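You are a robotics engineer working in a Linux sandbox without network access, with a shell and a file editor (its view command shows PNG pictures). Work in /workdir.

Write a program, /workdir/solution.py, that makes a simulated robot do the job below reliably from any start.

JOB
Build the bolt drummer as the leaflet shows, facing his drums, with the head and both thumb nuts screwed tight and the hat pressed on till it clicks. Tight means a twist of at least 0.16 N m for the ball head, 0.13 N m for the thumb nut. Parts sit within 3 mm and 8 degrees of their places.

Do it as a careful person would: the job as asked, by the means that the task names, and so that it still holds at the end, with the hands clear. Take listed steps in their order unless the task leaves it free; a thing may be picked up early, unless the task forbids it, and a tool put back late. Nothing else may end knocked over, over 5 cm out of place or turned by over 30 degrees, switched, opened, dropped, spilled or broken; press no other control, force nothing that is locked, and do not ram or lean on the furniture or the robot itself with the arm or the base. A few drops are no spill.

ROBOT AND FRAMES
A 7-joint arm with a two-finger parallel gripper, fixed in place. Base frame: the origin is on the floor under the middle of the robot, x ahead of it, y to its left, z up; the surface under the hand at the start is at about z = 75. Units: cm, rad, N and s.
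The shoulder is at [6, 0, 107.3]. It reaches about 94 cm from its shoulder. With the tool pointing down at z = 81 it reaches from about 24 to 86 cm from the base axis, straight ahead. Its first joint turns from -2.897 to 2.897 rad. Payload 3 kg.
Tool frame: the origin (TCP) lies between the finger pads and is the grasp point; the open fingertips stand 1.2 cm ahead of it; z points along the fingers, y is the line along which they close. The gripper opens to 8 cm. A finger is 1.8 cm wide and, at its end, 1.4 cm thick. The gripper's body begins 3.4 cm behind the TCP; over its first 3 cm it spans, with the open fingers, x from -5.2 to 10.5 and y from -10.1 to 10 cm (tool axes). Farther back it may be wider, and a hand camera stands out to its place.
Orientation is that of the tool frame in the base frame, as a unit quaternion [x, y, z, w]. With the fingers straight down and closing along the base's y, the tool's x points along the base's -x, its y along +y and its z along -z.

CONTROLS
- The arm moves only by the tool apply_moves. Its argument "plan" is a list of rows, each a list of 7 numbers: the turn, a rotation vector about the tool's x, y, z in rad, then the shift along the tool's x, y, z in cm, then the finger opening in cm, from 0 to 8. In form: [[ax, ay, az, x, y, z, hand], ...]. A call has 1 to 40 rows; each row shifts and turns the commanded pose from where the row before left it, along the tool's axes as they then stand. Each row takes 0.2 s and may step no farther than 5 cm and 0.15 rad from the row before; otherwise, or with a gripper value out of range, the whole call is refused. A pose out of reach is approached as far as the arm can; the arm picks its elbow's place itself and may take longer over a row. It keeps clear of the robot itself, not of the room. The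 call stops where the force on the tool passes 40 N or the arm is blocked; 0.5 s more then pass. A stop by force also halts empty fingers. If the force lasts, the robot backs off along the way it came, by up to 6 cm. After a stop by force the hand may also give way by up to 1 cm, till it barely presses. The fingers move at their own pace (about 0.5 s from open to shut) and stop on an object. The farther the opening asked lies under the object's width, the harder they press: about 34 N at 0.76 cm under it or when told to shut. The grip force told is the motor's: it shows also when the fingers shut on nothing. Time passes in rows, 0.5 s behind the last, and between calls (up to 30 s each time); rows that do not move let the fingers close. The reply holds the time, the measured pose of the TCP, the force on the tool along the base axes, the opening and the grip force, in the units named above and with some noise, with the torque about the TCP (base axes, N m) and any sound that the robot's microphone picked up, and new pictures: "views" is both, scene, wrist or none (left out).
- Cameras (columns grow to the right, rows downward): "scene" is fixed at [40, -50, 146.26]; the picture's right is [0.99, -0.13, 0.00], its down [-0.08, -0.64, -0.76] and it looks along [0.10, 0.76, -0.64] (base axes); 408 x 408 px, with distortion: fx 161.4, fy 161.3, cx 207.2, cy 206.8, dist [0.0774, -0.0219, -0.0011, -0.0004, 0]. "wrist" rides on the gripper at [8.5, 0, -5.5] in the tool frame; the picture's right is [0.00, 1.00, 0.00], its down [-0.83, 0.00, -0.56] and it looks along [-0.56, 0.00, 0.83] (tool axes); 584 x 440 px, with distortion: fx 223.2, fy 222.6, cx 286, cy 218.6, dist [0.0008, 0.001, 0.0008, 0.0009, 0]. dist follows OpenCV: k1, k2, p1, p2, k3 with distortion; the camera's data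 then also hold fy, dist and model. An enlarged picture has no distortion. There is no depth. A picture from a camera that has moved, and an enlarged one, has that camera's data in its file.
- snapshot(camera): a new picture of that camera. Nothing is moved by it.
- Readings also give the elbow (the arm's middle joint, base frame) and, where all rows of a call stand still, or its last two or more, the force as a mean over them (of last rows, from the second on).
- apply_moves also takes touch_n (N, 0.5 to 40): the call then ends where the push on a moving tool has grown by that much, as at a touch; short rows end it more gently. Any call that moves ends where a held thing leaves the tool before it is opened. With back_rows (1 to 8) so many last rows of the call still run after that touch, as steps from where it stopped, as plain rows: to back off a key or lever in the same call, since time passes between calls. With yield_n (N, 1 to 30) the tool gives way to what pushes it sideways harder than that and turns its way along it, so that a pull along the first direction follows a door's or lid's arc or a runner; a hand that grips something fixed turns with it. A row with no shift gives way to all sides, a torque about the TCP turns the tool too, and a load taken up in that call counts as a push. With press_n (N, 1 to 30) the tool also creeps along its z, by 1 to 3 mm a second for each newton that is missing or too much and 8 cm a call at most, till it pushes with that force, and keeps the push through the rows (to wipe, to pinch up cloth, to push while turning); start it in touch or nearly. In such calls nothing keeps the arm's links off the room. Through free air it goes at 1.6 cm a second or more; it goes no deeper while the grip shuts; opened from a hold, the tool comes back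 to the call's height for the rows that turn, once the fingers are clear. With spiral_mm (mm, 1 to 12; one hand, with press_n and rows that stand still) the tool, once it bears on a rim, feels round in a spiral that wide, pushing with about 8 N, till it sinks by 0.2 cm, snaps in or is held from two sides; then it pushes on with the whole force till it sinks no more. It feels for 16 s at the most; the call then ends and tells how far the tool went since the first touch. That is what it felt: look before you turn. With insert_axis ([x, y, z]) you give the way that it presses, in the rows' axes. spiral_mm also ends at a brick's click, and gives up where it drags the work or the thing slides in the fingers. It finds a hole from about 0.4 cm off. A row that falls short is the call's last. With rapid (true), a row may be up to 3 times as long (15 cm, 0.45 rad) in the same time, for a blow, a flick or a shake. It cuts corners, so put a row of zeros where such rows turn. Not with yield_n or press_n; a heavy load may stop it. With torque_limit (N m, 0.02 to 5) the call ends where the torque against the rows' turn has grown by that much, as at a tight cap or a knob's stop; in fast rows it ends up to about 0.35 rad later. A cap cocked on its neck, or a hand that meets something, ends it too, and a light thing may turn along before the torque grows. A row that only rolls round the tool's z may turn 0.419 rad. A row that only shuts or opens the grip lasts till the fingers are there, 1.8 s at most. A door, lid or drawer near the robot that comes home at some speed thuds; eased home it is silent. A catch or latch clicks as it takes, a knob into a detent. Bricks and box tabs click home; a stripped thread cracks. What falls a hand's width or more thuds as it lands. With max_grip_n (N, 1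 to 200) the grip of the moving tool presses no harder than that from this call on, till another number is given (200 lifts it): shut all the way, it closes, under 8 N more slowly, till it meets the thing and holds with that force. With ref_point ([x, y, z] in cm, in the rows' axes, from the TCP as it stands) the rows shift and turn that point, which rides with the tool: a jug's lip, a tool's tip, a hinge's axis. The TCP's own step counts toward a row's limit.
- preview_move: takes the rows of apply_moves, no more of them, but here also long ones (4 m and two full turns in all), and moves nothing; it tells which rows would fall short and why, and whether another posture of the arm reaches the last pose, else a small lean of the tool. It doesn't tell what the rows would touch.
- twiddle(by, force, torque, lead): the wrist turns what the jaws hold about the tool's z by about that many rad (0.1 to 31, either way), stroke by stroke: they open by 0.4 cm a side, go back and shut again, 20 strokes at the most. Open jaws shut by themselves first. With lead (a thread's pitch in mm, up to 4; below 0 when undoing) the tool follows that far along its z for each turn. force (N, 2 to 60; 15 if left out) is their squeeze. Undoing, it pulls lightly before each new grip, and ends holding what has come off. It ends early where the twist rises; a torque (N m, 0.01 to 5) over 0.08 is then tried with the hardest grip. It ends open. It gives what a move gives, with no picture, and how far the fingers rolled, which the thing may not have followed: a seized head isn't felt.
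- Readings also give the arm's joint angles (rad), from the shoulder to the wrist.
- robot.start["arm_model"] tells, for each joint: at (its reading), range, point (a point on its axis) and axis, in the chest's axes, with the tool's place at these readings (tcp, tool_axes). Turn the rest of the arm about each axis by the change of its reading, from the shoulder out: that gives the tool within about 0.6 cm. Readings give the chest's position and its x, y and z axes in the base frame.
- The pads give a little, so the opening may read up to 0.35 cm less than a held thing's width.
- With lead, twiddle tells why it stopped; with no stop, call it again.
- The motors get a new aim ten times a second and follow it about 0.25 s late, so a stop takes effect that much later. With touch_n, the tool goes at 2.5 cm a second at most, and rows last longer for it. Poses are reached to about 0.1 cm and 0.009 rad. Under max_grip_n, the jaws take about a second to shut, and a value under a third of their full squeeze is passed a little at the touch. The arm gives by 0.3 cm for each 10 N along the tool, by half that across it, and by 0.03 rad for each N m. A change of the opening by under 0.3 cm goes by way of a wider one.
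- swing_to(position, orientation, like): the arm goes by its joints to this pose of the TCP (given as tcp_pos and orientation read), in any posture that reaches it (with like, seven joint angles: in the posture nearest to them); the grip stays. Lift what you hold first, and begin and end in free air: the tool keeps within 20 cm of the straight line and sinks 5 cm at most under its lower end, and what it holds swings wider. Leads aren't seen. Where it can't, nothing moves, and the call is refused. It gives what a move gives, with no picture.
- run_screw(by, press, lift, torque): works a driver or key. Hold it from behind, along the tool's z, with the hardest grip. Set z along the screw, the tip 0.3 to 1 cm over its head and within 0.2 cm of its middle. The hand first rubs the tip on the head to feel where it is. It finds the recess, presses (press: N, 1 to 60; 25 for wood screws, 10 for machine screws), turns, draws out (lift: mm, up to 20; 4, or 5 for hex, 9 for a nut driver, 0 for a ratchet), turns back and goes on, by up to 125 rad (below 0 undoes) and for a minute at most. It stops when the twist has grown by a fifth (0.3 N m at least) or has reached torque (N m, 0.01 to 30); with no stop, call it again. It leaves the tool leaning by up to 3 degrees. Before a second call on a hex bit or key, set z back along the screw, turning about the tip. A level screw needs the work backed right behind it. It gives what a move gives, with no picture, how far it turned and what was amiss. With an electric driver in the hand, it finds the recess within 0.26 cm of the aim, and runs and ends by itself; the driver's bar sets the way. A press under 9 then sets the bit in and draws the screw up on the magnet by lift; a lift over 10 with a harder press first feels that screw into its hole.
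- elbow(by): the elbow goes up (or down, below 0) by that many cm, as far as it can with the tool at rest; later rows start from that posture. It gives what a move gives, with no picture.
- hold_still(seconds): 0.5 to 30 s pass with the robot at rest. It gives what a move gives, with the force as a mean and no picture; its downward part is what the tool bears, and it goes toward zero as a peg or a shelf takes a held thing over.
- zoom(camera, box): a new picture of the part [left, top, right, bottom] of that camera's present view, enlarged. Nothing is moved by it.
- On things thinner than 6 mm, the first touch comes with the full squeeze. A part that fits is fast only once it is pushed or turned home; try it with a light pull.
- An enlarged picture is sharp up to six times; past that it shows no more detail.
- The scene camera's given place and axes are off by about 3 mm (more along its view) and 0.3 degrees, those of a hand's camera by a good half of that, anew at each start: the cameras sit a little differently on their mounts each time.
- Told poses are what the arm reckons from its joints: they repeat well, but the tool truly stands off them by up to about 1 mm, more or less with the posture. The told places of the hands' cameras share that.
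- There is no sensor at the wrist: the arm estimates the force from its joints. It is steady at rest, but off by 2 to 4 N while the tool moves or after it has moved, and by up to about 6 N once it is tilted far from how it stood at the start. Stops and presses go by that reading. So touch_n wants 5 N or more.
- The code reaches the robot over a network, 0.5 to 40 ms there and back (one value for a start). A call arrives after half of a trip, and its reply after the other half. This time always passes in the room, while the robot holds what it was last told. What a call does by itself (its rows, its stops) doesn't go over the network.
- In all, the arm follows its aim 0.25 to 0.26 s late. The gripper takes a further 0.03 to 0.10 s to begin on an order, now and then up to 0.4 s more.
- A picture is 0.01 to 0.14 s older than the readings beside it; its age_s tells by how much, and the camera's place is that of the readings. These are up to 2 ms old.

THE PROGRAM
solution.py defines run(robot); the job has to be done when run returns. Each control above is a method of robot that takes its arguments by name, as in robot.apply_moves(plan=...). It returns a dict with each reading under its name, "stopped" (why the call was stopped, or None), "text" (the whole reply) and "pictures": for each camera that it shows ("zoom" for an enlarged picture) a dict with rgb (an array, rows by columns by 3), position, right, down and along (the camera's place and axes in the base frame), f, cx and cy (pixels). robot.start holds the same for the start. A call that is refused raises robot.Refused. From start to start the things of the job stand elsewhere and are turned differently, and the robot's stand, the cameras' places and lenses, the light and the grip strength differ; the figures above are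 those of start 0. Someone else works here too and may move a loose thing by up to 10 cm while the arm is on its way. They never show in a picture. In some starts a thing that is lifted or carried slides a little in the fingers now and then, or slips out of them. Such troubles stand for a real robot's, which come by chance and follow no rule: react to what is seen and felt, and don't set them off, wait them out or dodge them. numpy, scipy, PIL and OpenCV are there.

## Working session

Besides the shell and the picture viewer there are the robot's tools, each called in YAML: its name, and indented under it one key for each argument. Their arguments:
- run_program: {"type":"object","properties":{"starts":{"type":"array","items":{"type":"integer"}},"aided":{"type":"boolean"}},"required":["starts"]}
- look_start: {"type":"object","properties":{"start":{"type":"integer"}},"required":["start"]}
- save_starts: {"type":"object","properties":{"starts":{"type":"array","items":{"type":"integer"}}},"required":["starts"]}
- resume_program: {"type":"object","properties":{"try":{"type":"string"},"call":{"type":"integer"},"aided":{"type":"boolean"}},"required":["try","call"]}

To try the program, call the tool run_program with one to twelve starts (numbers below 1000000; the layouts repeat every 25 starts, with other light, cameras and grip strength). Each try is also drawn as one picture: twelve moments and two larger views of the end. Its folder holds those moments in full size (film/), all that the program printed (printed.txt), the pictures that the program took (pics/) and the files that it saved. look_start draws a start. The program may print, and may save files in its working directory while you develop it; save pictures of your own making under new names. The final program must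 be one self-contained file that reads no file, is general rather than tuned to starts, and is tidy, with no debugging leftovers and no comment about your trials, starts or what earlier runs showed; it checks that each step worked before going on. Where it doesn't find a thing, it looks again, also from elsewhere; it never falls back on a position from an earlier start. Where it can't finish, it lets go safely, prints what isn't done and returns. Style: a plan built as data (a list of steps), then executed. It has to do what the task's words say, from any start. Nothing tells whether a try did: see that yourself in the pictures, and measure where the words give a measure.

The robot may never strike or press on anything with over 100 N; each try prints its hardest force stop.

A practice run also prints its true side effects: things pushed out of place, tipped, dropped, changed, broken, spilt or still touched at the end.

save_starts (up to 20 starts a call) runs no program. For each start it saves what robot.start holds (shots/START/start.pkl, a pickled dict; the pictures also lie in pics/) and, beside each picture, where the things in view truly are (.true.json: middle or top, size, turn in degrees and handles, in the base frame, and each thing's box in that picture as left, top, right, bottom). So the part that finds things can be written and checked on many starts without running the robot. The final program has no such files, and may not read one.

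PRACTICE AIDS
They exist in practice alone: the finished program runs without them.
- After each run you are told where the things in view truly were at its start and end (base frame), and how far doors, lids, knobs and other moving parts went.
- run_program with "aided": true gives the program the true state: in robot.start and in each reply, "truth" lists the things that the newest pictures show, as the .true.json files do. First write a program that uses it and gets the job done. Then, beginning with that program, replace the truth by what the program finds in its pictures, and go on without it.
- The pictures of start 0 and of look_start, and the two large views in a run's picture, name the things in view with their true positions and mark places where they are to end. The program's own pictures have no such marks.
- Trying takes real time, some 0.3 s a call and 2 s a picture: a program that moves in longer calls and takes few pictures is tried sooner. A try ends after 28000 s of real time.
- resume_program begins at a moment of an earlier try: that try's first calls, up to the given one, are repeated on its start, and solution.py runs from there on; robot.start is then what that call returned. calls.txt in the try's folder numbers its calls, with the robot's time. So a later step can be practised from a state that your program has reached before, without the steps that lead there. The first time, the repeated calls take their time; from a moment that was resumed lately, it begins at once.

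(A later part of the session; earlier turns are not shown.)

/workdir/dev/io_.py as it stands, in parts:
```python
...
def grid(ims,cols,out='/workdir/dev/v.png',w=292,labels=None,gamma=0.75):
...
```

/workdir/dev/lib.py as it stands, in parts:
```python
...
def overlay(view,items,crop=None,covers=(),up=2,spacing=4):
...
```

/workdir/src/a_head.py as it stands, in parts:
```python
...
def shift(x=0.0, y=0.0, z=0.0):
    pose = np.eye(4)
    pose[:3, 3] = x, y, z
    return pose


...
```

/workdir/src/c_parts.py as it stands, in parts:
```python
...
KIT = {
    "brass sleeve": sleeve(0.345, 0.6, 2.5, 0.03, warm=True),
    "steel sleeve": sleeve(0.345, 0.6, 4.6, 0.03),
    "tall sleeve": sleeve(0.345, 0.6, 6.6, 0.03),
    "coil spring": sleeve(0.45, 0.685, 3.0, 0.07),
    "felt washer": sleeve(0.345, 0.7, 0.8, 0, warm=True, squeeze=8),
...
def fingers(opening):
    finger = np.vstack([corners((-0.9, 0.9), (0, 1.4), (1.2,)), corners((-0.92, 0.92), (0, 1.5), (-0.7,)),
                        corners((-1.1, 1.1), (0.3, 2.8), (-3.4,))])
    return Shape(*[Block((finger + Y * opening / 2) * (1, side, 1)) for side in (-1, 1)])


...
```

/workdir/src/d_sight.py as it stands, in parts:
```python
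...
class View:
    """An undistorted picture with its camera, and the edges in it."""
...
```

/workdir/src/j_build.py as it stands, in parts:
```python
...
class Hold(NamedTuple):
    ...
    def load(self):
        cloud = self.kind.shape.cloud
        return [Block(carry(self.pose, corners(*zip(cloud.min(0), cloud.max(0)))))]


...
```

run_program:
  starts: [2,6,7,8,9,10,11,12,14,15,17,20]
  aided: true

```text
start 2: the program ran to its end; ended at 1632 s after 897 calls; force stops 0; side effects: none; picture: runs/031_start2/film.png
truly, at the start (base frame, cm): long nut middle [40.4, 71.6, 77.1], turned -91.0 degrees; wide washer middle [66.8, 49.9, 76.9], turned -45.0 degrees; leg nut middle [32.1, 79.3, 76.5], turned 117.0 degrees; coil spring middle [74.3, 45.3, 77.1], turned 106.0 degrees; arm nut middle [66.8, 38.2, 77.6], turned 130.0 degrees; steel sleeve middle [61.2, 36.4, 77.9], turned -45.0 degrees; small cymbal middle [29.3, 74.6, 76.9], turned -45.0 degrees; felt washer middle [38.9, 53.7, 76.8], turned -45.0 degrees; small cymbal middle [75.7, 41.0, 76.9], turned -45.0 degrees; tall sleeve middle [35.7, 70.4, 78.9], turned -45.0 degrees; large cymbal middle [24.7, 67.2, 76.9], turned -45.0 degrees; brass sleeve middle [59.1, 26.9, 76.8], turned -129.0 degrees; copper drum middle [35.7, 41.4, 75.8], turned -101.0 degrees; six-sided drum middle [27.6, 58.5, 76.4], turned 4.0 degrees; ball bearing middle [53.1, 24.9, 77.0], turned -44.0 degrees; ball head middle [54.0, 72.0, 76.2], turned 124.0 degrees
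truly, at the end (base frame, cm): long nut middle [55.4, 59.2, 78.1], turned -47.0 degrees; wide washer middle [55.5, 59.2, 79.7], turned -45.0 degrees; leg nut middle [54.4, 58.1, 79.0], turned -45.0 degrees; coil spring middle [55.5, 59.2, 82.6], turned 156.0 degrees; arm nut middle [53.9, 57.7, 83.7], turned -47.0 degrees; steel sleeve middle [48.1, 63.5, 78.9], turned -166.0 degrees; small cymbal middle [48.2, 63.5, 81.1], turned -32.0 degrees; small cymbal middle [48.2, 63.5, 82.0], turned 43.0 degrees; tall sleeve middle [59.6, 51.8, 79.9], turned -32.0 degrees; large cymbal middle [59.6, 51.8, 83.1], turned 177.0 degrees; copper drum middle [48.4, 58.2, 79.9], turned -102.0 degrees; six-sided drum middle [54.3, 52.1, 79.9], turned -167.0 degrees; ball bearing middle [49.7, 53.6, 78.7], turned -46.0 degrees; ball head middle [55.5, 59.2, 86.7], turned 138.0 degrees; steel hat middle [55.5, 59.2, 88.3], turned -139.0 degrees; thumb nut middle [48.2, 63.6, 82.8], turned -117.0 degrees
brass sleeve: it is not where it was seen
brass sleeve: it is not where it was seen
brass sleeve: it is not where it was seen
thumb nut: it is not where it was seen
thumb nut: it does not go onto its post
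The drummer is built.
real 3791 calls 897 clock 1631.7

start 6: the program ran to its end; ended at 1466 s after 828 calls; force stops 0; side effects: none; picture: runs/031_start6/film.png
truly, at the start (base frame, cm): wide washer middle [66.8, 42.8, 76.9], turned -45.0 degrees; leg nut middle [35.8, 70.2, 76.5], turned 35.0 degrees; coil spring middle [73.4, 30.7, 77.1], turned -37.0 degrees; arm nut middle [37.4, 35.3, 76.4], turned -79.0 degrees; steel sleeve middle [61.2, 29.4, 77.9], turned -45.0 degrees; small cymbal middle [29.3, 67.5, 76.9], turned -45.0 degrees; felt washer middle [38.9, 46.7, 76.8], turned -45.0 degrees; small cymbal middle [75.6, 34.0, 76.9], turned -45.0 degrees; large cymbal middle [24.7, 60.1, 76.9], turned -45.0 degrees; brass sleeve middle [23.8, 44.8, 76.2], turned -103.0 degrees; brass sleeve middle [62.5, 38.4, 76.8], turned 77.0 degrees; copper drum middle [31.0, 48.7, 76.4], turned -164.0 degrees; six-sided drum middle [28.8, 53.5, 76.4], turned -42.0 degrees; ball bearing middle [57.3, 33.4, 77.6], turned -90.0 degrees; ball head middle [32.0, 74.8, 77.1], turned 14.0 degrees; steel hat middle [67.8, 35.6, 76.2], turned 71.0 degrees
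truly, at the end (base frame, cm): long nut middle [55.4, 52.6, 78.1], turned -165.0 degrees; wide washer middle [55.4, 52.6, 79.7], turned -47.0 degrees; leg nut middle [54.4, 51.5, 79.0], turned -45.0 degrees; coil spring middle [55.5, 52.6, 82.6], turned -39.0 degrees; arm nut middle [53.9, 51.0, 83.7], turned -45.0 degrees; steel sleeve middle [48.1, 56.9, 78.9], turned -36.0 degrees; small cymbal middle [48.2, 56.9, 82.0], turned 176.0 degrees; small cymbal middle [48.1, 56.9, 81.1], turned -45.0 degrees; tall sleeve middle [59.6, 45.3, 79.9], turned -31.0 degrees; large cymbal middle [59.6, 45.3, 83.1], turned 178.0 degrees; brass sleeve middle [48.3, 51.5, 77.8], turned 166.0 degrees; copper drum middle [48.4, 51.5, 79.9], turned -164.0 degrees; six-sided drum middle [54.3, 45.6, 79.9], turned -106.0 degrees; ball bearing middle [49.7, 46.9, 78.7], turned 135.0 degrees; ball head middle [55.5, 52.6, 86.7], turned 138.0 degrees; steel hat middle [55.5, 52.6, 88.3], turned 71.0 degrees
felt washer: it does not go onto its post
The drummer is built.
real 3502 calls 828 clock 1465.7

start 7: the program ran to its end; ended at 1306 s after 710 calls; force stops 0; side effects: none; picture: runs/031_start7/film.png
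truly, at the start (base frame, cm): long nut middle [41.4, 73.4, 77.1], turned -118.0 degrees; wide washer middle [66.8, 42.8, 76.9], turned -45.0 degrees; leg nut middle [35.0, 72.5, 77.9], turned -44.0 degrees; coil spring middle [68.4, 37.4, 77.1], turned -127.0 degrees; arm nut middle [46.8, 29.7, 77.1], turned -135.0 degrees; steel sleeve middle [61.2, 29.4, 77.9], turned -45.0 degrees; small cymbal middle [29.3, 67.5, 76.9], turned -45.0 degrees; felt washer middle [38.9, 46.7, 76.8], turned -45.0 degrees; small cymbal middle [75.6, 34.0, 76.9], turned -45.0 degrees; tall sleeve middle [35.7, 63.3, 78.9], turned -45.0 degrees; large cymbal middle [24.7, 60.1, 76.9], turned -45.0 degrees; brass sleeve middle [30.3, 45.1, 76.8], turned -96.0 degrees; brass sleeve middle [66.7, 33.3, 76.8], turned -74.0 degrees; copper drum middle [67.0, 27.3, 76.4], turned -28.0 degrees; six-sided drum middle [33.0, 60.2, 76.4], turned 151.0 degrees; ball bearing middle [48.5, 19.8, 77.0], turned -120.0 degrees
truly, at the end (base frame, cm): long nut middle [55.4, 52.4, 78.1], turned 13.0 degrees; wide washer middle [55.3, 52.5, 79.7], turned -46.0 degrees; leg nut middle [54.3, 51.5, 79.0], turned -46.0 degrees; coil spring middle [55.4, 52.5, 82.6], turned -115.0 degrees; arm nut middle [53.8, 50.9, 83.7], turned -45.0 degrees; steel sleeve middle [48.0, 56.7, 78.9], turned -33.0 degrees; small cymbal middle [48.1, 56.8, 82.0], turned 117.0 degrees; small cymbal middle [48.1, 56.7, 81.1], turned -47.0 degrees; tall sleeve middle [59.5, 45.2, 79.9], turned -32.0 degrees; large cymbal middle [59.5, 45.2, 83.1], turned 178.0 degrees; brass sleeve middle [48.3, 51.4, 77.8], turned 15.0 degrees; copper drum middle [48.3, 51.4, 79.9], turned 61.0 degrees; six-sided drum middle [54.2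, 45.4, 79.9], turned 14.0 degrees; ball bearing middle [49.6, 46.8, 78.7], turned 135.0 degrees; ball head middle [55.4, 52.5, 86.7], turned 38.0 degrees; steel hat middle [55.4, 52.5, 88.3], turned -168.0 degrees
The drummer is built.
real 3111 calls 710 clock 1305.6

start 8: the program ran to its end; ended at 1436 s after 783 calls; force stops 0; side effects: none; picture: runs/031_start8/film.png
truly, at the start (base frame, cm): long nut middle [27.6, 60.5, 77.1], turned 60.0 degrees; wide washer middle [59.7, 28.7, 76.9], turned -45.0 degrees; leg nut middle [39.3, 57.0, 76.0], turned 27.0 degrees; coil spring middle [63.3, 18.3, 77.1], turned 16.0 degrees; arm nut middle [61.0, 12.2, 77.3], turned -45.0 degrees; steel sleeve middle [54.1, 15.2, 77.9], turned -45.0 degrees; small cymbal middle [22.3, 53.4, 76.9], turned -45.0 degrees; felt washer middle [31.8, 32.5, 76.8], turned -45.0 degrees; small cymbal middle [68.6, 19.8, 76.9], turned -45.0 degrees; tall sleeve middle [28.6, 49.2, 78.9], turned -45.0 degrees; large cymbal middle [17.7, 46.0, 76.9], turned -45.0 degrees; brass sleeve middle [17.6, 33.4, 75.6], turned -46.0 degrees; brass sleeve middle [56.9, 23.3, 76.8], turned 135.0 degrees; copper drum middle [43.7, 5.2, 75.8], turned 176.0 degrees; six-sided drum middle [14.3, 36.0, 75.8], turned -16.0 degrees; ball bearing middle [31.9, 24.8, 77.6], turned -178.0 degrees
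truly, at the end (base frame, cm): long nut middle [48.5, 38.4, 78.1], turned -104.0 degrees; wide washer middle [48.4, 38.4, 79.7], turned -32.0 degrees; leg nut middle [47.3, 37.4, 79.0], turned -46.0 degrees; coil spring middle [48.4, 38.4, 82.6], turned 105.0 degrees; arm nut middle [46.8, 36.8, 83.7], turned -47.0 degrees; steel sleeve middle [41.2, 42.8, 78.9], turned -46.0 degrees; small cymbal middle [41.1, 42.8, 81.1], turned -46.0 degrees; small cymbal middle [41.2, 42.8, 82.0], turned -94.0 degrees; tall sleeve middle [52.5, 31.0, 79.9], turned -46.0 degrees; large cymbal middle [52.5, 31.0, 83.1], turned -47.0 degrees; brass sleeve middle [41.4, 37.4, 77.8], turned -180.0 degrees; copper drum middle [41.4, 37.4, 79.9], turned -155.0 degrees; six-sided drum middle [47.2, 31.3, 79.9], turned -46.0 degrees; ball bearing middle [42.6, 32.8, 78.7], turned 134.0 degrees; ball head middle [48.4, 38.4, 86.7], turned 175.0 degrees; steel hat middle [48.4, 38.4, 88.3], turned 150.0 degrees
six-sided drum: stopped in row 10: the held thing left the tool; the commanded pose is now the measured one
six-sided drum: stopped in row 8: the held thing left the tool; the commanded pose is now the measured one
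thumb nut: it is not where it was seen
thumb nut: it is not where it was seen
The drummer is built.
real 3379 calls 783 clock 1435.5

start 9: the program ran to its end; ended at 1527 s after 843 calls; force stops 0; side effects: none; picture: runs/031_start9/film.png
truly, at the start (base frame, cm): long nut middle [81.4, 21.6, 77.1], turned -55.0 degrees; wide washer middle [77.5, -7.0, 76.9], turned -90.0 degrees; leg nut middle [80.9, 35.5, 76.3], turned 29.0 degrees; coil spring middle [74.5, -13.5, 77.1], turned 38.0 degrees; arm nut middle [52.1, -20.6, 77.0], turned 117.0 degrees; steel sleeve middle [64.0, -12.5, 77.9], turned -90.0 degrees; small cymbal middle [68.5, 37.0, 76.9], turned -90.0 degrees; felt washer middle [60.5, 15.5, 76.8], turned -90.0 degrees; small cymbal middle [77.5, -19.5, 76.9], turned -90.0 degrees; tall sleeve middle [70.0, 29.5, 78.9], turned -90.0 degrees; large cymbal middle [60.0, 35.0, 76.9], turned -90.0 degrees; brass sleeve middle [59.4, 10.5, 76.8], turned 36.0 degrees; brass sleeve middle [64.4, -19.5, 76.8], turned 13.0 degrees; copper drum middle [60.5, 3.7, 76.4], turned 118.0 degrees; six-sided drum middle [49.6, 6.2, 75.8], turned 179.0 degrees; ball bearing middle [48.7, -9.8, 77.0], turned -131.0 degrees
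truly, at the end (base frame, cm): long nut middle [76.2, 7.9, 78.1], turned 90.0 degrees; wide washer middle [76.3, 7.9, 79.7], turned -115.0 degrees; leg nut middle [74.8, 7.9, 79.0], turned -91.0 degrees; coil spring middle [76.3, 8.0, 82.6], turned 48.0 degrees; arm nut middle [74.0, 8.0, 83.7], turned -91.0 degrees; steel sleeve middle [74.1, 16.1, 78.9], turned -76.0 degrees; small cymbal middle [74.1, 16.1, 82.0], turned 133.0 degrees; small cymbal middle [74.1, 16.1, 81.1], turned -76.0 degrees; tall sleeve middle [74.1, -0.2, 79.9], turned 134.0 degrees; large cymbal middle [74.0, -0.2, 83.1], turned 74.0 degrees; brass sleeve middle [70.5, 12.2, 77.8], turned 88.0 degrees; copper drum middle [70.5, 12.2, 79.9], turned 117.0 degrees; six-sided drum middle [70.4, 3.7, 79.9], turned 149.0 degrees; ball bearing middle [68.2, 8.0, 78.7], turned -90.0 degrees; ball head middle [76.3, 7.9, 86.7], turned -107.0 degrees; steel hat middle [76.3, 7.9, 88.3], turned -25.0 degrees
leg nut: stopped in row 13: the held thing left the tool; the commanded pose is now the measured one
arm nut: it is not where it was seen
The drummer is built.
real 3535 calls 843 clock 1527.4

start 10: the program ran to its end; ended at 1354 s after 757 calls; force stops 0; side effects: none; picture: runs/031_start10/film.png
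truly, at the start (base frame, cm): long nut middle [34.2, 66.4, 76.5], turned -171.0 degrees; wide washer middle [59.8, 28.6, 76.9], turned -45.0 degrees; coil spring middle [64.1, 26.1, 77.1], turned -165.0 degrees; arm nut middle [55.8, 19.4, 77.6], turned 138.0 degrees; steel sleeve middle [54.1, 15.2, 77.9], turned -45.0 degrees; felt washer middle [31.8, 32.5, 76.8], turned -45.0 degrees; small cymbal middle [68.6, 19.8, 76.9], turned -45.0 degrees; tall sleeve middle [28.6, 49.1, 78.9], turned -45.0 degrees; large cymbal middle [17.7, 46.0, 76.9], turned -45.0 degrees; copper drum middle [50.4, 12.5, 76.4], turned -66.0 degrees; six-sided drum middle [24.6, 25.1, 75.8], turned 161.0 degrees; ball bearing middle [45.8, 3.9, 77.0], turned 70.0 degrees; ball head middle [43.7, 57.4, 76.5], turned -105.0 degrees; steel hat middle [40.4, 9.3, 75.6], turned 7.0 degrees; thumb nut middle [35.7, 24.1, 76.1], turned -134.0 degrees; steel plinth middle [45.6, 35.7, 81.1], turned -45.0 degrees
truly, at the end (base frame, cm): long nut middle [48.3, 38.3, 78.1], turned -45.0 degrees; wide washer middle [48.3, 38.3, 79.7], turned -1.0 degrees; leg nut middle [47.2, 37.2, 79.0], turned -44.0 degrees; coil spring middle [48.3, 38.4, 82.6], turned -47.0 degrees; arm nut middle [46.7, 36.8, 83.7], turned -45.0 degrees; steel sleeve middle [40.9, 42.6, 78.9], turned -47.0 degrees; small cymbal middle [40.9, 42.6, 82.0], turned -50.0 degrees; small cymbal middle [41.0, 42.6, 81.1], turned -46.0 degrees; tall sleeve middle [52.5, 31.0, 79.9], turned -46.0 degrees; large cymbal middle [52.5, 31.0, 83.1], turned -47.0 degrees; brass sleeve middle [41.3, 37.2, 77.8], turned 129.0 degrees; copper drum middle [41.3, 37.2, 79.9], turned -21.0 degrees; six-sided drum middle [47.2, 31.3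, 79.9], turned 135.0 degrees; ball bearing middle [42.6, 32.6, 78.7], turned 135.0 degrees; ball head middle [48.3, 38.3, 86.7], turned -148.0 degrees; steel hat middle [48.3, 38.3, 88.3], turned 2.0 degrees
truly, parts that move: kitchen scale tare button slides from 0 (shut) to 2 (open) mm: -0 at the start, -0 to -0 on the way, -0 at the end; c key slides from 0 (shut) to 4 (open) mm: -0 at the start, -0 to -0 on the way, -0 at the end; space key slides from 0 (shut) to 4 (open) mm: -0 at the start, -0 to -0 on the way, -0 at the end; comma key slides from 0 (shut) to 4 (open) mm: -0 at the start, -0 to -0 on the way, -0 at the end; right alt key slides from 0 (shut) to 4 (open) mm: -0 at the start, -0 to -0 on the way, -0 at the end
arm nut: the fingers did not close on it
The drummer is built.
real 3136 calls 757 clock 1353.9

start 11: the program ran to its end; ended at 1458 s after 841 calls; force stops 0; side effects: none; picture: runs/031_start11/film.png
truly, at the start (base frame, cm): long nut middle [32.5, 67.6, 77.1], turned 122.0 degrees; wide washer middle [59.8, 42.8, 76.9], turned -45.0 degrees; leg nut middle [36.9, 75.5, 76.0], turned 30.0 degrees; coil spring middle [63.3, 38.3, 77.1], turned 133.0 degrees; arm nut middle [61.0, 26.3, 77.3], turned -45.0 degrees; steel sleeve middle [54.1, 29.3, 77.9], turned -45.0 degrees; small cymbal middle [22.3, 67.5, 76.9], turned -45.0 degrees; small cymbal middle [68.6, 33.9, 76.9], turned -45.0 degrees; tall sleeve middle [28.6, 63.3, 78.9], turned -45.0 degrees; large cymbal middle [17.7, 60.1, 76.9], turned -45.0 degrees; brass sleeve middle [52.8, 24.5, 76.8], turned 60.0 degrees; copper drum middle [39.4, 31.9, 76.4], turned 47.0 degrees; six-sided drum middle [21.5, 54.4, 76.4], turned -156.0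 degrees; ball bearing middle [46.6, 22.5, 77.6], turned 109.0 degrees; ball head middle [44.2, 64.1, 77.1], turned -142.0 degrees; steel hat middle [57.1, 34.0, 76.2], turned 56.0 degrees
truly, at the end (base frame, cm): long nut middle [48.3, 52.5, 78.1], turned 73.0 degrees; wide washer middle [48.2, 52.6, 79.7], turned -47.0 degrees; leg nut middle [47.1, 51.5, 79.0], turned -47.0 degrees; coil spring middle [48.3, 52.5, 82.6], turned 122.0 degrees; arm nut middle [46.5, 51.0, 83.7], turned -49.0 degrees; steel sleeve middle [41.0, 56.8, 78.9], turned -52.0 degrees; small cymbal middle [40.9, 56.8, 82.0], turned -153.0 degrees; small cymbal middle [41.0, 56.8, 81.1], turned -31.0 degrees; tall sleeve middle [52.4, 45.2, 79.9], turned 178.0 degrees; large cymbal middle [52.4, 45.2, 83.1], turned 177.0 degrees; brass sleeve middle [41.2, 51.4, 77.8], turned 106.0 degrees; copper drum middle [41.1, 51.4, 79.9], turned 47.0 degrees; six-sided drum middle [47.1, 45.4, 79.9], turned -166.0 degrees; ball bearing middle [42.5, 46.8, 78.7], turned 134.0 degrees; ball head middle [48.2, 52.5, 86.7], turned -16.0 degrees; steel hat middle [48.2, 52.5, 88.3], turned 56.0 degrees
large cymbal: it is not where it was seen
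ball head: it is not yet tight
The drummer is built.
real 3615 calls 841 clock 1457.9

start 12: the program ran to its end; ended at 1377 s after 721 calls; force stops 0; side effects: none; picture: runs/031_start12/film.png
truly, at the start (base frame, cm): long nut middle [29.9, 77.7, 76.5], turned 97.0 degrees; wide washer middle [49.1, 46.3, 76.9], turned -45.0 degrees; leg nut middle [34.2, 70.6, 76.0], turned -19.0 degrees; coil spring middle [54.7, 34.7, 77.1], turned 23.0 degrees; arm nut middle [50.4, 29.9, 77.3], turned -45.0 degrees; steel sleeve middle [43.5, 32.9, 77.9], turned -45.0 degrees; small cymbal middle [11.7, 71.1, 76.9], turned -45.0 degrees; small cymbal middle [58.0, 37.5, 76.9], turned -45.0 degrees; tall sleeve middle [18.0, 66.8, 78.9], turned -45.0 degrees; large cymbal middle [7.1, 63.6, 76.9], turned -45.0 degrees; brass sleeve middle [5.2, 72.9, 76.2], turned 11.0 degrees; brass sleeve middle [49.4, 38.4, 76.8], turned 135.0 degrees; copper drum middle [29.8, 37.3, 76.4], turned -32.0 degrees; six-sided drum middle [28.1, 28.4, 75.8], turned -5.0 degrees; ball bearing middle [41.2, 30.4, 77.6], turned 124.0 degrees; ball head middle [21.2, 73.4, 77.1], turned -14.0 degrees
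truly, at the end (base frame, cm): long nut middle [37.8, 56.0, 78.1], turned -169.0 degrees; wide washer middle [37.8, 55.9, 79.7], turned -70.0 degrees; leg nut middle [36.7, 54.9, 79.0], turned -47.0 degrees; coil spring middle [37.8, 55.9, 82.6], turned 21.0 degrees; arm nut middle [36.2, 54.4, 83.7], turned -46.0 degrees; steel sleeve middle [30.5, 60.2, 78.9], turned -1.0 degrees; small cymbal middle [30.5, 60.2, 81.1], turned 118.0 degrees; small cymbal middle [30.5, 60.2, 82.0], turned -35.0 degrees; tall sleeve middle [41.9, 48.6, 79.9], turned 178.0 degrees; large cymbal middle [41.9, 48.6, 83.1], turned 178.0 degrees; brass sleeve middle [30.7, 54.8, 77.8], turned 164.0 degrees; copper drum middle [30.7, 54.9, 79.9], turned -33.0 degrees; six-sided drum middle [36.7, 48.9, 79.9], turned 15.0 degrees; ball bearing middle [32.0, 50.3, 78.7], turned 134.0 degrees; ball head middle [37.8, 55.9, 86.7], turned -55.0 degrees; steel hat middle [37.8, 55.9, 88.3], turned 90.0 degrees
The drummer is built.
real 3200 calls 721 clock 1377.2

start 14: the program ran to its end; ended at 1020 s after 673 calls; force stops 0; side effects: none; picture: runs/031_start14/film.png
truly, at the start (base frame, cm): long nut middle [38.1, 69.9, 77.1], turned 147.0 degrees; wide washer middle [66.8, 35.7, 76.9], turned -45.0 degrees; leg nut middle [32.6, 65.0, 76.5], turned 60.0 degrees; coil spring middle [67.5, 28.2, 77.1], turned 19.0 degrees; arm nut middle [46.2, 21.7, 77.1], turned -93.0 degrees; steel sleeve middle [61.2, 22.3, 77.9], turned -45.0 degrees; small cymbal middle [29.3, 60.5, 76.9], turned -45.0 degrees; felt washer middle [38.9, 39.6, 76.8], turned -45.0 degrees; small cymbal middle [75.6, 26.9, 76.9], turned -45.0 degrees; tall sleeve middle [35.7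, 56.2, 78.9], turned -45.0 degrees; large cymbal middle [24.7, 53.0, 76.9], turned -45.0 degrees; brass sleeve middle [46.4, 37.2, 76.8], turned 125.0 degrees; brass sleeve middle [28.9, 36.1, 76.2], turned -173.0 degrees; copper drum middle [38.3, 48.0, 76.4], turned 49.0 degrees; six-sided drum middle [18.3, 65.7, 75.8], turned 94.0 degrees; ball bearing middle [32.4, 30.0, 77.0], turned 61.0 degrees
truly, at the end (base frame, cm): long nut middle [55.4, 45.5, 78.1], turned -165.0 degrees; wide washer middle [55.4, 45.5, 79.8], turned -46.0 degrees; leg nut middle [54.3, 44.4, 79.0], turned -45.0 degrees; coil spring middle [55.3, 45.5, 82.6], turned 12.0 degrees; arm nut middle [53.8, 43.9, 83.7], turned -43.0 degrees; steel sleeve middle [47.9, 49.8, 78.9], turned -34.0 degrees; small cymbal middle [48.0, 49.7, 81.1], turned 120.0 degrees; felt washer middle [48.0, 49.7, 81.7], turned 0.0 degrees; small cymbal middle [75.6, 26.9, 76.9], turned -45.0 degrees; tall sleeve middle [59.6, 38.1, 79.9], turned -30.0 degrees; large cymbal middle [59.7, 38.2, 83.1], turned -39.0 degrees; copper drum middle [48.2, 44.3, 79.9], turned 94.0 degrees; six-sided drum middle [54.3, 38.4, 79.9], turned 75.0 degrees; ball bearing middle [49.6, 39.7, 78.7], turned -45.0 degrees; ball head middle [54.7, 57.8, 76.5], turned 77.0 degrees; steel hat middle [42.5, 52.1, 76.2], turned 59.0 degrees
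coil spring: stopped in row 8: the held thing left the tool; the commanded pose is now the measured one
ball head: it is not where it was seen
ball head: it is not where it was seen
Stopped: the ball head is nowhere to be seen. Not done: ball head, small cymbal, hat, thumb nut, thumb nut.
real 2061 calls 673 clock 1019.5

start 15: the program ran to its end; ended at 1469 s after 801 calls; force stops 0; side effects: none; picture: runs/031_start15/film.png
truly, at the start (base frame, cm): long nut middle [63.2, 25.7, 77.1], turned 8.0 degrees; wide washer middle [67.5, -12.0, 76.9], turned -90.0 degrees; leg nut middle [65.9, 34.6, 77.6], turned -145.0 degrees; coil spring middle [67.5, -18.5, 77.1], turned -90.0 degrees; arm nut middle [56.7, -24.5, 77.3], turned -90.0 degrees; steel sleeve middle [54.0, -17.5, 77.9], turned -90.0 degrees; small cymbal middle [58.5, 32.0, 76.9], turned -90.0 degrees; felt washer middle [50.5, 10.5, 76.8], turned -90.0 degrees; small cymbal middle [67.5, -24.5, 76.9], turned -90.0 degrees; tall sleeve middle [60.0, 24.5, 78.9], turned -90.0 degrees; large cymbal middle [50.0, 30.0, 76.9], turned -90.0 degrees; brass sleeve middle [45.3, 42.6, 76.2], turned 22.0 degrees; brass sleeve middle [58.4, 16.9, 76.8], turned 92.0 degrees; copper drum middle [38.7, -11.7, 75.8], turned -25.0 degrees; six-sided drum middle [49.6, 24.0, 76.4], turned 44.0 degrees; ball bearing middle [57.0, -11.9, 77.6], turned -70.0 degrees
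truly, at the end (base frame, cm): long nut middle [66.3, 3.0, 78.1], turned -33.0 degrees; wide washer middle [66.4, 3.0, 79.7], turned 89.0 degrees; leg nut middle [64.8, 3.0, 79.0], turned -93.0 degrees; coil spring middle [66.3, 3.0, 82.6], turned -94.0 degrees; arm nut middle [64.1, 3.0, 83.7], turned -92.0 degrees; steel sleeve middle [64.2, 11.2, 78.9], turned -89.0 degrees; small cymbal middle [64.2, 11.1, 81.1], turned 74.0 degrees; small cymbal middle [64.1, 11.1, 82.0], turned 42.0 degrees; tall sleeve middle [64.1, -5.2, 79.9], turned 163.0 degrees; large cymbal middle [64.2, -5.2, 83.1], turned -92.0 degrees; brass sleeve middle [60.6, 7.2, 77.8], turned 23.0 degrees; copper drum middle [60.6, 7.1, 79.9], turned -74.0 degrees; six-sided drum middle [60.6, -1.3, 79.9], turned 90.0 degrees; ball bearing middle [58.3, 3.0, 78.7], turned -90.0 degrees; ball head middle [66.4, 2.9, 86.7], turned 9.0 degrees; steel hat middle [66.4, 2.9, 88.3], turned 11.0 degrees
copper drum: stopped in row 10: the held thing left the tool; the commanded pose is now the measured one
thumb nut: stopped in row 11: the held thing left the tool; the commanded pose is now the measured one
thumb nut: it is not where it was seen
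The drummer is built.
real 3495 calls 801 clock 1469.0

start 17: the program ran to its end; ended at 1390 s after 781 calls; force stops 0; side effects: none; picture: runs/031_start17/film.png
truly, at the start (base frame, cm): long nut middle [34.7, 59.5, 77.1], turned 54.0 degrees; wide washer middle [59.8, 42.8, 76.9], turned -45.0 degrees; leg nut middle [40.0, 74.2, 75.9], turned 47.0 degrees; coil spring middle [64.3, 38.2, 77.1], turned -45.0 degrees; small cymbal middle [22.3, 67.5, 76.9], turned -45.0 degrees; felt washer middle [31.8, 46.7, 76.8], turned -45.0 degrees; small cymbal middle [68.6, 33.9, 76.9], turned -45.0 degrees; tall sleeve middle [28.6, 63.3, 78.9], turned -45.0 degrees; large cymbal middle [17.7, 60.1, 76.9], turned -45.0 degrees; brass sleeve middle [31.5, 33.7, 76.2], turned 121.0 degrees; brass sleeve middle [24.8, 60.7, 76.8], turned 114.0 degrees; copper drum middle [46.9, 16.8, 75.8], turned -120.0 degrees; six-sided drum middle [14.0, 67.3, 76.2], turned -21.0 degrees; ball bearing middle [42.6, 39.3, 77.6], turned 153.0 degrees; ball head middle [57.8, 39.0, 77.1], turned 50.0 degrees; steel hat middle [34.3, 48.9, 76.2], turned 135.0 degrees
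truly, at the end (base frame, cm): long nut middle [48.4, 52.4, 78.1], turned 13.0 degrees; wide washer middle [48.4, 52.4, 79.7], turned -46.0 degrees; leg nut middle [47.3, 51.4, 79.0], turned -46.0 degrees; coil spring middle [48.5, 52.4, 82.6], turned -55.0 degrees; arm nut middle [46.9, 50.9, 83.7], turned -46.0 degrees; steel sleeve middle [41.2, 56.8, 78.9], turned -50.0 degrees; small cymbal middle [41.2, 56.8, 82.0], turned 116.0 degrees; small cymbal middle [41.1, 56.7, 81.1], turned -32.0 degrees; tall sleeve middle [52.6, 45.1, 79.9], turned 179.0 degrees; large cymbal middle [52.6, 45.0, 83.1], turned -47.0 degrees; brass sleeve middle [41.4, 51.4, 77.8], turned 97.0 degrees; copper drum middle [41.4, 51.4, 79.9], turned -90.0 degrees; six-sided drum middle [47.3, 45.4, 79.9], turned 14.0 degrees; ball bearing middle [42.6, 46.8, 78.7], turned 134.0 degrees; ball head middle [48.4, 52.4, 86.7], turned 11.0 degrees; steel hat middle [48.4, 52.4, 88.3], turned 134.0 degrees
arm nut: stopped in row 4: the held thing left the tool; the commanded pose is now the measured one
The drummer is built.
real 3347 calls 781 clock 1390.0

start 20: the program ran to its end; ended at 1352 s after 724 calls; force stops 0; side effects: none; picture: runs/031_start20/film.png
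truly, at the start (base frame, cm): wide washer middle [56.2, 46.3, 76.9], turned -45.0 degrees; coil spring middle [63.1, 41.3, 77.1], turned -162.0 degrees; arm nut middle [57.4, 29.9, 77.3], turned -45.0 degrees; steel sleeve middle [50.5, 32.9, 77.9], turned -45.0 degrees; felt washer middle [28.3, 50.2, 76.8], turned -45.0 degrees; small cymbal middle [65.0, 37.5, 76.9], turned -45.0 degrees; tall sleeve middle [25.1, 66.8, 78.9], turned -45.0 degrees; copper drum middle [47.6, 37.8, 76.4], turned 69.0 degrees; ball bearing middle [37.3, 27.6, 77.0], turned 135.0 degrees; ball head middle [42.9, 71.9, 76.5], turned 157.0 degrees; steel hat middle [29.7, 39.6, 76.2], turned 167.0 degrees; thumb nut middle [28.1, 64.6, 76.1], turned -1.0 degrees; blue project board middle [38.5, 49.9, 77.3], turned -45.0 degrees; steel plinth middle [42.1, 53.4, 81.1], turned -45.0 degrees
truly, at the end (base frame, cm): long nut middle [45.0, 56.0, 78.1], turned -46.0 degrees; wide washer middle [45.0, 56.0, 79.7], turned -46.0 degrees; leg nut middle [43.8, 54.9, 79.0], turned -47.0 degrees; coil spring middle [45.0, 55.9, 82.6], turned -165.0 degrees; arm nut middle [43.4, 54.4, 83.7], turned -46.0 degrees; steel sleeve middle [37.7, 60.3, 78.9], turned -35.0 degrees; small cymbal middle [37.7, 60.3, 82.0], turned 117.0 degrees; small cymbal middle [37.6, 60.3, 81.1], turned -31.0 degrees; tall sleeve middle [49.1, 48.6, 79.9], turned 179.0 degrees; large cymbal middle [49.1, 48.6, 83.1], turned 178.0 degrees; brass sleeve middle [37.9, 54.9, 77.8], turned -97.0 degrees; copper drum middle [37.9, 54.9, 79.9], turned 113.0 degrees; six-sided drum middle [43.8, 48.9, 79.9], turned 15.0 degrees; ball bearing middle [39.2, 50.3, 78.7], turned 135.0 degrees; ball head middle [44.9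, 55.9, 86.7], turned -59.0 degrees; steel hat middle [44.9, 55.9, 88.3], turned 167.0 degrees
truly, parts that move: right alt key slides from 0 (shut) to 4 (open) mm: -0 at the start, -0 to -0 on the way, -0 at the end; function key slides from 0 (shut) to 4 (open) mm: -0 at the start, -0 to -0 on the way, -0 at the end; kitchen scale tare button slides from 0 (shut) to 2 (open) mm: -0 at the start, -0 to -0 on the way, -0 at the end; right control key slides from 0 (shut) to 4 (open) mm: -0 at the start, -0 to -0 on the way, -0 at the end; menu key slides from 0 (shut) to 4 (open) mm: -0 at the start, -0 to -0 on the way, -0 at the end; space key slides from 0 (shut) to 4 (open) mm: -0 at the start, -0 to -0 on the way, -0 at the end; left alt key slides from 0 (shut) to 4 (open) mm: -0 at the start, -0 to -0 on the way, -0 at the end; system key slides from 0 (shut) to 4 (open) mm: -0 at the start, -0 to -0 on the way, -0 at the end
The drummer is built.
real 3359 calls 724 clock 1351.5
```

```bash
cd /workdir; cp -r src dev/old/src_v7; cat dev/seg.sh; W=200 bash dev/seg.sh 031 14 "ball head" | grep -v " apply " | head -90
```

```text
#!/bin/bash
# seg.sh RUN START name [occurrence] : that step's log
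awk -v n="===== $3 call" -v k="${4:-1}" 'index($0,"=====")>0{on=0} index($0,n)>0{c++; if(c==k)on=1} on' /workdir/runs/$1_start$2/log.txt | sed -E 's/ q \[[^]]*\]//; s/ tz \S+//; s/  +/ /g; s/stopped in row/ROW/; s/: the force on the tool changed by as much as was asked.*/ TOUCH/' | cut -c1-${W:-190}
 # ===== ball head call 465 real 1643 clock 750.3
 # plan ball head cost 0.3 w 2.5 lean 0 direct t 1.4
 # inspect ball head [-9.14 17.09 75. ] z[-0. -0. 1.] yaw 0.0
467 zoom
470 zoom
 # inspect sup 0.16 proof -0.2 d [-0. 0. 0.] rot [-0. -0. -0.] at [-9.2 17.21 74.95] z[-0. 0. 1.] yaw 0.0
 # RECOVER Setback('it is not where it was seen')
 # survey [-22.14 3.86] [ 4.09 23. ] ['ball head']
473 zoom
475 zoom
477 zoom
479 zoom
481 zoom
483 zoom
 # hat [-13.69 4.34 75.7 ] z[-0. -0. 1.] yaw 0.0 0.62 25.7
 # small cymbal [27.49 10.04 76.72] z[-0. 0. 1.] yaw 0.0 0.66 22.8
 # thumb nut [26.61 -6.37 75.69] z[-0. 0. 1.] yaw -0.0 0.56 13.9
 # thumb nut [10.21 -4.99 75.69] z[-0. 0. 1.] yaw 0.1 0.49 11.8
 # ball head [-9.15 17.17 75. ] z[-0. 0. 1.] yaw 0.0 0.41 8.1
 # missing [] 22
 # plan ball head cost 0.4 w 2.5 lean 0 direct t 2.2
 # inspect ball head [-9.15 17.17 75. ] z[-0. 0. 1.] yaw 0.0
486 zoom
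489 zoom
 # inspect sup 0.20 proof 0.0 d [-0. 0. 0.] rot [-0. -0. -0.] at [-9.22 17.23 74.98] z[-0. 0. 1.] yaw 0.0
 # RECOVER Setback('it is not where it was seen')
 # survey [-22.15 3.85] [ 4.17 23. ] ['ball head']
492 zoom
494 zoom
496 zoom
498 zoom
500 zoom
502 zoom
504 zoom
506 zoom
 # hat [-13.69 4.34 75.7 ] z[-0. -0. 1.] yaw 0.0 0.62 25.7
 # small cymbal [27.49 10.04 76.72] z[-0. 0. 1.] yaw 0.0 0.66 22.8
 # thumb nut [26.61 -6.37 75.69] z[-0. 0. 1.] yaw -0.0 0.56 13.9
 # thumb nut [10.21 -4.99 75.69] z[-0. 0. 1.] yaw 0.1 0.49 11.8
 # missing ['ball head'] 31
 # survey (-47, 35) (-21.7, 21.5) ['ball head']
508 zoom
510 zoom
512 zoom
514 zoom
516 zoom
518 zoom
520 zoom
522 zoom
524 zoom
526 zoom
528 zoom
530 zoom
532 zoom
534 zoom
536 zoom
538 zoom
540 zoom
542 zoom
544 zoom
546 zoom
548 zoom
550 zoom
552 zoom
554 zoom
 # hat [-13.69 4.34 75.7 ] z[-0. -0. 1.] yaw 0.0 0.62 25.7
 # small cymbal [27.49 10.04 76.72] z[-0. 0. 1.] yaw 0.0 0.66 22.8
 # thumb nut [26.61 -6.37 75.69] z[-0. 0. 1.] yaw -0.0 0.56 13.9
 # thumb nut [10.21 -4.99 75.69] z[-0. 0. 1.] yaw 0.1 0.49 11.8
 # missing ['ball head'] 92
 # survey (-47, 35) (-21.7, 21.5) ['ball head']
556 zoom
558 zoom
560 zoom
562 zoom
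564 zoom
566 zoom
568 zoom
571 swing 0 t 891.8 [ -0.49 -10.16 104.02] w 7.97 f [-1. -2. 2.] 
573 zoom
575 zoom
577 zoom
579 zoom
581 zoom
583 zoom
585 zoom
587 zoom
589 zoom
591 zoom
593 zoom
```

```bash
cd /workdir; for s in 2 6 7 8 9 10 11 12 15 17 20; do echo "== $s"; grep -h "TWISTS" runs/031_start$s/log.txt | cut -c1-200; grep -h "GAUGE \(ball head\|thumb\|hat\|felt\)" runs/031_start$s/log.txt | awk '{printf "%s ", $0}' | sed 's/# GAUGE//g; s/\[[^]]*\]//g; s/  */ /g'; echo; done
```

```text
== 2
   # TWISTS True [18, 3, 29]
   # TWISTS True [-1, 5, 10, 11, 15, 3, -3, 8, 8, 13, 10, 0, 0, 2, 7, 18]
   # TWISTS True [9, 7, 4, 1, 7, 14, 13, 5, 4, 4, 8, 16]
 felt washer -0.01 ball head 0.49 ball head -0.14 hat 0.06 thumb nut 0.7 thumb nut 0.01 thumb nut 0.66 thumb nut -0.17 
== 6
   # TWISTS True [9, 14, 22, 7, 17]
   # TWISTS True [18, 9, 1, 2, 14]
   # TWISTS True [18, 23]
 felt washer 0.04 ball head 0.5 ball head -0.03 hat 0.02 thumb nut 0.7 thumb nut 0.07 thumb nut 0.67 thumb nut -0.02 
== 7
   # TWISTS True [24, 26]
   # TWISTS True [26, 19]
   # TWISTS True [27, 8, 7, 8, 17]
 felt washer 0.05 ball head 0.49 ball head -0.04 hat 0.01 thumb nut 0.71 thumb nut 0.06 thumb nut 0.66 thumb nut 0.06 
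== 8
   # TWISTS True [13, 25, 1, -4, 23]
   # TWISTS True [-7, 18, 31]
   # TWISTS True [9, 2, 11, 24, 16]
 felt washer 0.1 ball head 0.51 ball head -0.05 hat 0.01 thumb nut 0.67 thumb nut 0.04 thumb nut 0.65 thumb nut -0.08 
== 9
   # TWISTS True [-3, 27, 9, 30]
   # TWISTS True [26, 4, 8, 22]
   # TWISTS True [11, -1, 10, 19, 28]
 felt washer 0.01 ball head 0.49 ball head -0.07 hat 0.02 thumb nut 0.69 thumb nut 0.05 thumb nut 0.61 thumb nut -0.13 
== 10
   # TWISTS True [16, 25, 20]
   # TWISTS True [19, 13, 11, 9, 15]
   # TWISTS True [16, 19]
 felt washer 0.12 ball head 0.52 ball head -0.05 hat 0.06 thumb nut 0.72 thumb nut -0.09 thumb nut 0.68 thumb nut -0.08 
== 11
   # TWISTS False [13, 5, 17, 8, 8, 14, -4, 8, 2, 16, 23, 0, 14, 14, -7, 12]
   # TWISTS True [17, 7, 8, 20, -2, 11, -5, 14, -6, 14, 11, 20]
   # TWISTS True [19, 15]
   # TWISTS True [-1, 7, 12, 11, 9, 5, -3, 7, 8, 9, 7, 3, -4, 5, 13, 14, 5, 4, -4, 6, 20]
 felt washer 0.05 ball head 0.5 ball head -0.03 ball head -0.01 hat 0.04 thumb nut 0.7 thumb nut 0.06 thumb nut 0.68 thumb nut -0.07 
== 12
   # TWISTS True [8, 24, 25]
   # TWISTS True [21, 8, 9, 6, 11, 12, 23]
   # TWISTS True [21, 17]
 felt washer 0.12 ball head 0.52 ball head -0.08 hat 0.02 thumb nut 0.72 thumb nut -0.02 thumb nut 0.63 thumb nut -0.14 
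== 15
   # TWISTS True [16, 9, 16, 21, 0, 15, 5, 16, 9, 20]
   # TWISTS True [24, 12, 9, 9, 15]
   # TWISTS True [1, 6, 12, 12, 8, 17, 9, 6, 13, -1, 8, 15]
 felt washer 0.1 ball head 0.49 ball head 0.02 hat 0.04 thumb nut 0.7 thumb nut 0.12 thumb nut 0.68 thumb nut 0.01 
== 17
   # TWISTS True [3, 34, 19]
   # TWISTS True [-3, 9, 13, 5, 15, -3, 2, 18]
   # TWISTS True [2, 7, 1, 33, 14]
 felt washer 0.08 ball head 0.52 ball head -0.01 hat 0.05 thumb nut 0.72 thumb nut 0.11 thumb nut 0.67 thumb nut -0.01 
== 20
   # TWISTS True [5, 16, -1, -3, 4, 0, 28, 24]
   # TWISTS True [25, 28]
   # TWISTS True [12, 1, 21, 13, 3, 24]
 felt washer 0.01 ball head 0.51 ball head 0.0 hat 0.07 thumb nut 0.73 thumb nut 0.08 thumb nut 0.65 thumb nut -0.03 
```

```bash
cd /workdir; export OMP_NUM_THREADS=1 OPENBLAS_NUM_THREADS=1; cat src/d_sight.py; ls runs/031_start14 | tail -12; cat > /tmp/w5.py <<'E'
exec(open('/workdir/dev/lib.py').read())
ims=[]
for n in (470,489):
    d=pickle.load(open(f'/workdir/runs/031_start14/look{n:04d}.pkl','rb'))
    vs=[View(p,pose,[(fingers(round(d['width'],1)),t)]) for p,pose,t in d['views']]
    pose=shift(-9.2,17.2,75)
    for v in vs:
        print(v.eye); ims+=[v.rgb, overlay(v,[(KIT['ball head'].shape,pose)],up=1)]
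grid(ims,4)
E
python3 /tmp/w5.py
```

```text
# ---------------------------------------------------------------- fitting shapes to pictures

CLEAR = 30.0  # an edge with this many times the energy of the grain counts half
SPACING = 4.0  # pixels between outline points
CHANCE = 0.17  # the share of an outline that finds edges by chance


class View:
    """An undistorted picture with its camera, and the edges in it."""

    def __init__(self, picture, pose, covers=()):
        self.picture, self.pose, self.covers = picture, pose, list(covers)
        self.rgb, self.f, self.middle = picture["rgb"], picture["f"], np.array([picture["cx"], picture["cy"]])
        self.size, self.bearings = np.array(self.rgb.shape[1::-1]), {}

    @property
    def eye(self):
        return self.pose[:3, 3]

    def project(self, points):
        p = (points - self.eye) @ self.pose[:3, :3]
        return p[..., :2] / np.maximum(p[..., 2:], 0.1) * self.f + self.middle

    def project_shifted(self, points, offsets):
        """The pixels of the points (columns) at each offset (rows)."""
        axes = self.pose[:3, :3] @ [[self.f, 0, 0], [0, self.f, 0], [*self.middle, 1]]
        x, y, z = np.float32((points - self.eye) @ axes).T[:, None] + np.float32(offsets @ axes).T[..., None]
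        return np.stack([x / z, y / z], -1)

    def normals(self, points, tangents):
        return unit(self.project(points + 0.01 * tangents) - self.project(points))[..., ::-1] * [1, -1]

    def rays(self, pixels):
        p = (pixels - self.middle) / self.f
        return np.concatenate([p, np.ones_like(p[..., :1])], -1) @ self.pose[:3, :3].T

    def on_level(self, pixels, z):
        rays = self.rays(pixels)
        return self.eye + rays * (z - self.eye[2]) / np.minimum(rays[..., 2:], -1e-3)

    def shows(self, points, margin=2):
        pixels = self.project(points)
        return ((pixels > margin) & (pixels < self.size - 1 - margin)).all(-1)

    def scale(self, point):
        """Pixels per cm at that point."""
        return self.f / max((point - self.eye) @ self.pose[:3, 2], 1.0)

    @cached_property
    def gradients(self):
        """Each pixel's colour gradient, squared, as a vector of doubled angle."""
        image = cv2.GaussianBlur(np.sqrt(self.rgb.astype(np.float32) + 12), (0, 0), 0.9)
        gx, gy = cv2.Sobel(image, -1, 1, 0), cv2.Sobel(image, -1, 0, 1)
        return np.stack([(gx * gx - gy * gy).sum(-1), 2 * (gx * gy).sum(-1)], -1)

    @cached_property
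    def edges(self):
        """The gradients in units of the picture's grain."""
        return self.gradients / self.grain

    @cached_property
    def grain(self):
        return np.float32(np.percentile(length(self.gradients[::4, ::4]), 35) + 0.02)

    def bearing(self, sigma):
        """The way that clear edges run about each pixel."""
        sigma = 1.3 ** round(np.log(sigma) / np.log(1.3))
        if sigma not in self.bearings:
            soft = cv2.GaussianBlur(self.edges / (length(self.edges) + CLEAR)[..., None], (0, 0), sigma)
            self.bearings[sigma] = soft / np.maximum(length(soft), np.float32(1.5 / np.hypot(sigma, 1.5)))[..., None]
        return self.bearings[sigma]

    def without(self, bodies):
        """The same view less the edges that some known bodies account for."""
        known = np.zeros((*self.rgb.shape[:2], 3), np.float32)
        for shape, pose in bodies:
            if shape.radius > 5 or self.shows(carry(pose, shape.centre), -3 * self.scale(carry(pose, shape.centre))):
                points, tangents = seen_outline(shape, pose, self)
                x, y = np.rint(self.project(points)).astype(int).T
                known[y, x] = np.column_stack([doubled(self.normals(points, tangents)), np.ones(len(x))])
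        known = cv2.boxFilter(known, -1, (9, 9), normalize=False)
        along = (unit(known[..., :2]) * unit(self.edges)).sum(-1) * (known[..., 2] > 0.5)
        view = View(self.picture, self.pose, self.covers)
        view.grain, view.gradients = self.grain, self.gradients * np.clip(2.5 - 3 * along, 0, 1)[..., None] ** 2
        return view

    def colours(self, points):
        return sample(self.rgb, self.project(points)[None])[0].astype(float)


def told_pose(picture):
    return frame(picture["right"], picture["down"], picture["along"], picture["position"])


def sample(image, pixels):
    return cv2.remap(image, pixels.astype(np.float32), None, cv2.INTER_LINEAR, borderMode=cv2.BORDER_CONSTANT)


def doubled(normals):
    x, y = normals[..., 0], normals[..., 1]
    return np.stack([x * x - y * y, 2 * x * y], -1)


class Trace:
    """The edges that a view shows beside some outline points."""

    def __init__(self, view, points, tangents, reach):
        self.view, self.points = view, points
        self.pixels, self.normals = view.project(points), view.normals(points, tangents)
        steps = np.arange(-np.ceil(reach) - 1, np.ceil(reach) + 2)
        tensor = sample(view.edges, self.pixels[:, None] + steps[:, None] * self.normals[:, None])
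        energy = 3 * (tensor * doubled(self.normals)[:, None]).sum(-1) - 2 * length(tensor)
        strength = np.sqrt(np.maximum(energy, 0))
        before, here, after = strength[:, :-2], strength[:, 1:-1], strength[:, 2:]
        peak = (here > before) & (here >= after)
        self.offsets = steps[1:-1] + peak * 0.5 * (after - before) / np.maximum(2 * here - before - after, 1e-6)
        self.weights = peak * here ** 2 / (here ** 2 + CLEAR)

    def match(self, moved, sigma):
        """For outline points moved so far along their normals: the way to the best edge, and its worth."""
        gaps = self.offsets - moved[:, None]
        worth = self.weights * np.exp(-0.5 * (gaps / sigma) ** 2)
        best = np.arange(len(worth)), worth.argmax(1)
        return gaps[best], worth[best]

    def slopes(self, pivot):
        """How a turn about the pivot and a shift move each point along its normal, in pixels."""
        view = self.view
        p = (self.points - view.eye) @ view.pose[:3, :3]
        inward = -(self.normals * p[:, :2]).sum(1) / p[:, 2]
        shifts = np.column_stack([self.normals, inward]) * view.f / p[:, 2:] @ view.pose[:3, :3].T
        return np.hstack([np.cross(self.points - pivot, shifts), shifts])


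def seen_outline(shape, pose, view, covers=(), spacing=SPACING):
    """The outline points and tangents of a shape that a view shows past the covering (shape, pose) pairs."""
    step = spacing / view.scale(carry(pose, shape.centre))
    points, tangents = shape.outline(carry(inverse(pose), view.eye), step, lambda p: view.shows(carry(pose, p)))
    points, tangents = carry(pose, points), tangents @ pose[:3, :3].T
    keep = np.ones(len(points), bool)
    sight = Rod(carry(pose, shape.centre), view.eye, shape.radius)
    for cover, place in [*covers, *view.covers]:
        if sight.distance(carry(place, cover.centre)) < cover.radius:
            back = inverse(place)
            keep[keep] = ~cover.covers(carry(back, points[keep]), carry(back, view.eye))
    return points[keep], tangents[keep]


def lattice(spans, step):
    """Offsets on a grid that reaches both ways along each row of spans."""
    grids = [np.linspace(-1, 1, 1 + 2 * int(np.ceil(length(span) / step))) for span in spans]
    return np.stack(np.meshgrid(*grids), -1).reshape(-1, len(spans)) @ spans


def all_round(worths, ways):
    """The sum of what outline points found beyond chance; it counts less where all their edges run one way."""
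    total = (worths - CHANCE).sum(-1)
    return total - np.minimum(length((worths - CHANCE) @ ways), np.abs(total)) ** 2 / (np.abs(total) + 1e-9)


def edges_met(view, points, tangents, offsets, step):
    """For each offset of an outline, about how many of its points meet an edge."""
    if not len(points):
        return np.zeros(len(offsets))
    bearing = view.bearing(0.6 * step * view.scale(points[0]))
    ways = doubled(view.normals(points, tangents))
    met = sample(bearing, view.project_shifted(points, offsets)) * ways.astype(np.float32)
    return all_round(np.clip(met[..., 0] + met[..., 1], -0.2, 1), ways)


def sweep(shape, poses, views, spans, step, covers=()):
    """Of some poses, shifted on a grid along the rows of spans, the one whose outline meets the most edges."""
    offsets = lattice(np.array(spans), step)
    met = [sum(edges_met(view, *seen_outline(shape, pose, view, covers, 10), offsets, step) for view in views)
           for pose in poses]
    i, j = np.unravel_index(np.argmax(met), np.shape(met))
    return shift(*offsets[j]) @ poses[i]


class Match(NamedTuple):
    pose: np.ndarray
    support: float  # the share of the outline that was found
    proof: float  # its length in cm, less what chance would give


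def nudged(pose, pivot, change):
    return shift(*(pivot + change[3:])) @ turn(change[:3]) @ shift(*-pivot) @ pose


def fit(shape, pose, views, freedom, reach, covers=(), pivot=None):
    """Moves a shape until its outline lies on the edges in the views.

    The columns of freedom are the likely changes (turn about the pivot, shift); reach is how far
    the outline may be off, in cm.
    """
    start, amounts = pose, np.zeros(freedom.shape[1])
    pivot = carry(pose, shape.centre) if pivot is None else pivot
    scales = [view.scale(pivot) for view in views]
    while True:
        sigmas = [max(reach * s / 2, 0.9) for s in scales]
        outlines = [seen_outline(shape, pose, view, covers) for view in views]
        traces = [(Trace(view, *outline, 3 * sigma), sigma)
                  for view, outline, sigma in zip(views, outlines, sigmas) if len(outline[0])]
        if not traces:
            return Match(start, 0.0, 0.0)
        slopes = [trace.slopes(pivot + (freedom @ amounts)[3:]) @ freedom for trace, _ in traces]
        traced = amounts
        for _ in range(6):
            normal, pull, worths = np.eye(len(amounts)), -amounts, []
            for (trace, sigma), slope in zip(traces, slopes):
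                gaps, worth = trace.match(slope @ (amounts - traced), sigma)
                weighted = slope.T * worth / (3 * sigma) ** 2
                normal, pull = normal + weighted @ slope, pull + weighted @ gaps
                worths.append(worth)
            amounts = amounts + np.linalg.solve(normal, pull)
        pose = nudged(start, pivot, freedom @ amounts)
        if max(sigmas) <= 0.9:
            proof = sum(all_round(worth, doubled(trace.normals)) * SPACING / trace.view.scale(pivot)
                        for worth, (trace, _) in zip(worths, traces))
            return Match(pose, float(np.concatenate(worths).mean()), float(proof))
        reach *= 0.45


def likelier(expected, *others, margin=0.5):
    """The expected match or part, unless one of the others, in turn, has clearly more proof."""
    for other in others:
        expected = other if other.proof > max(1.15 * expected.proof, expected.proof + margin) else expected
    return expected


def loose(turns, shifts, axes=np.eye(4)):
    """Freedom to turn about and shift along the given axes by about so much."""
    return np.kron(np.eye(2), axes[:3, :3]) * np.concatenate([np.broadcast_to(turns, 3), np.broadcast_to(shifts, 3)])
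state04.pkl
state05.pkl
state06.pkl
state07.pkl
state08.pkl
state09.pkl
state10.pkl
state11.pkl
state12.pkl
state13.pkl
state14.pkl
state15.pkl
[-5.557  7.446 91.498]
[-11.423   9.021  87.599]
[-5.628  7.473 91.738]
[-11.374   9.142  87.788]
```

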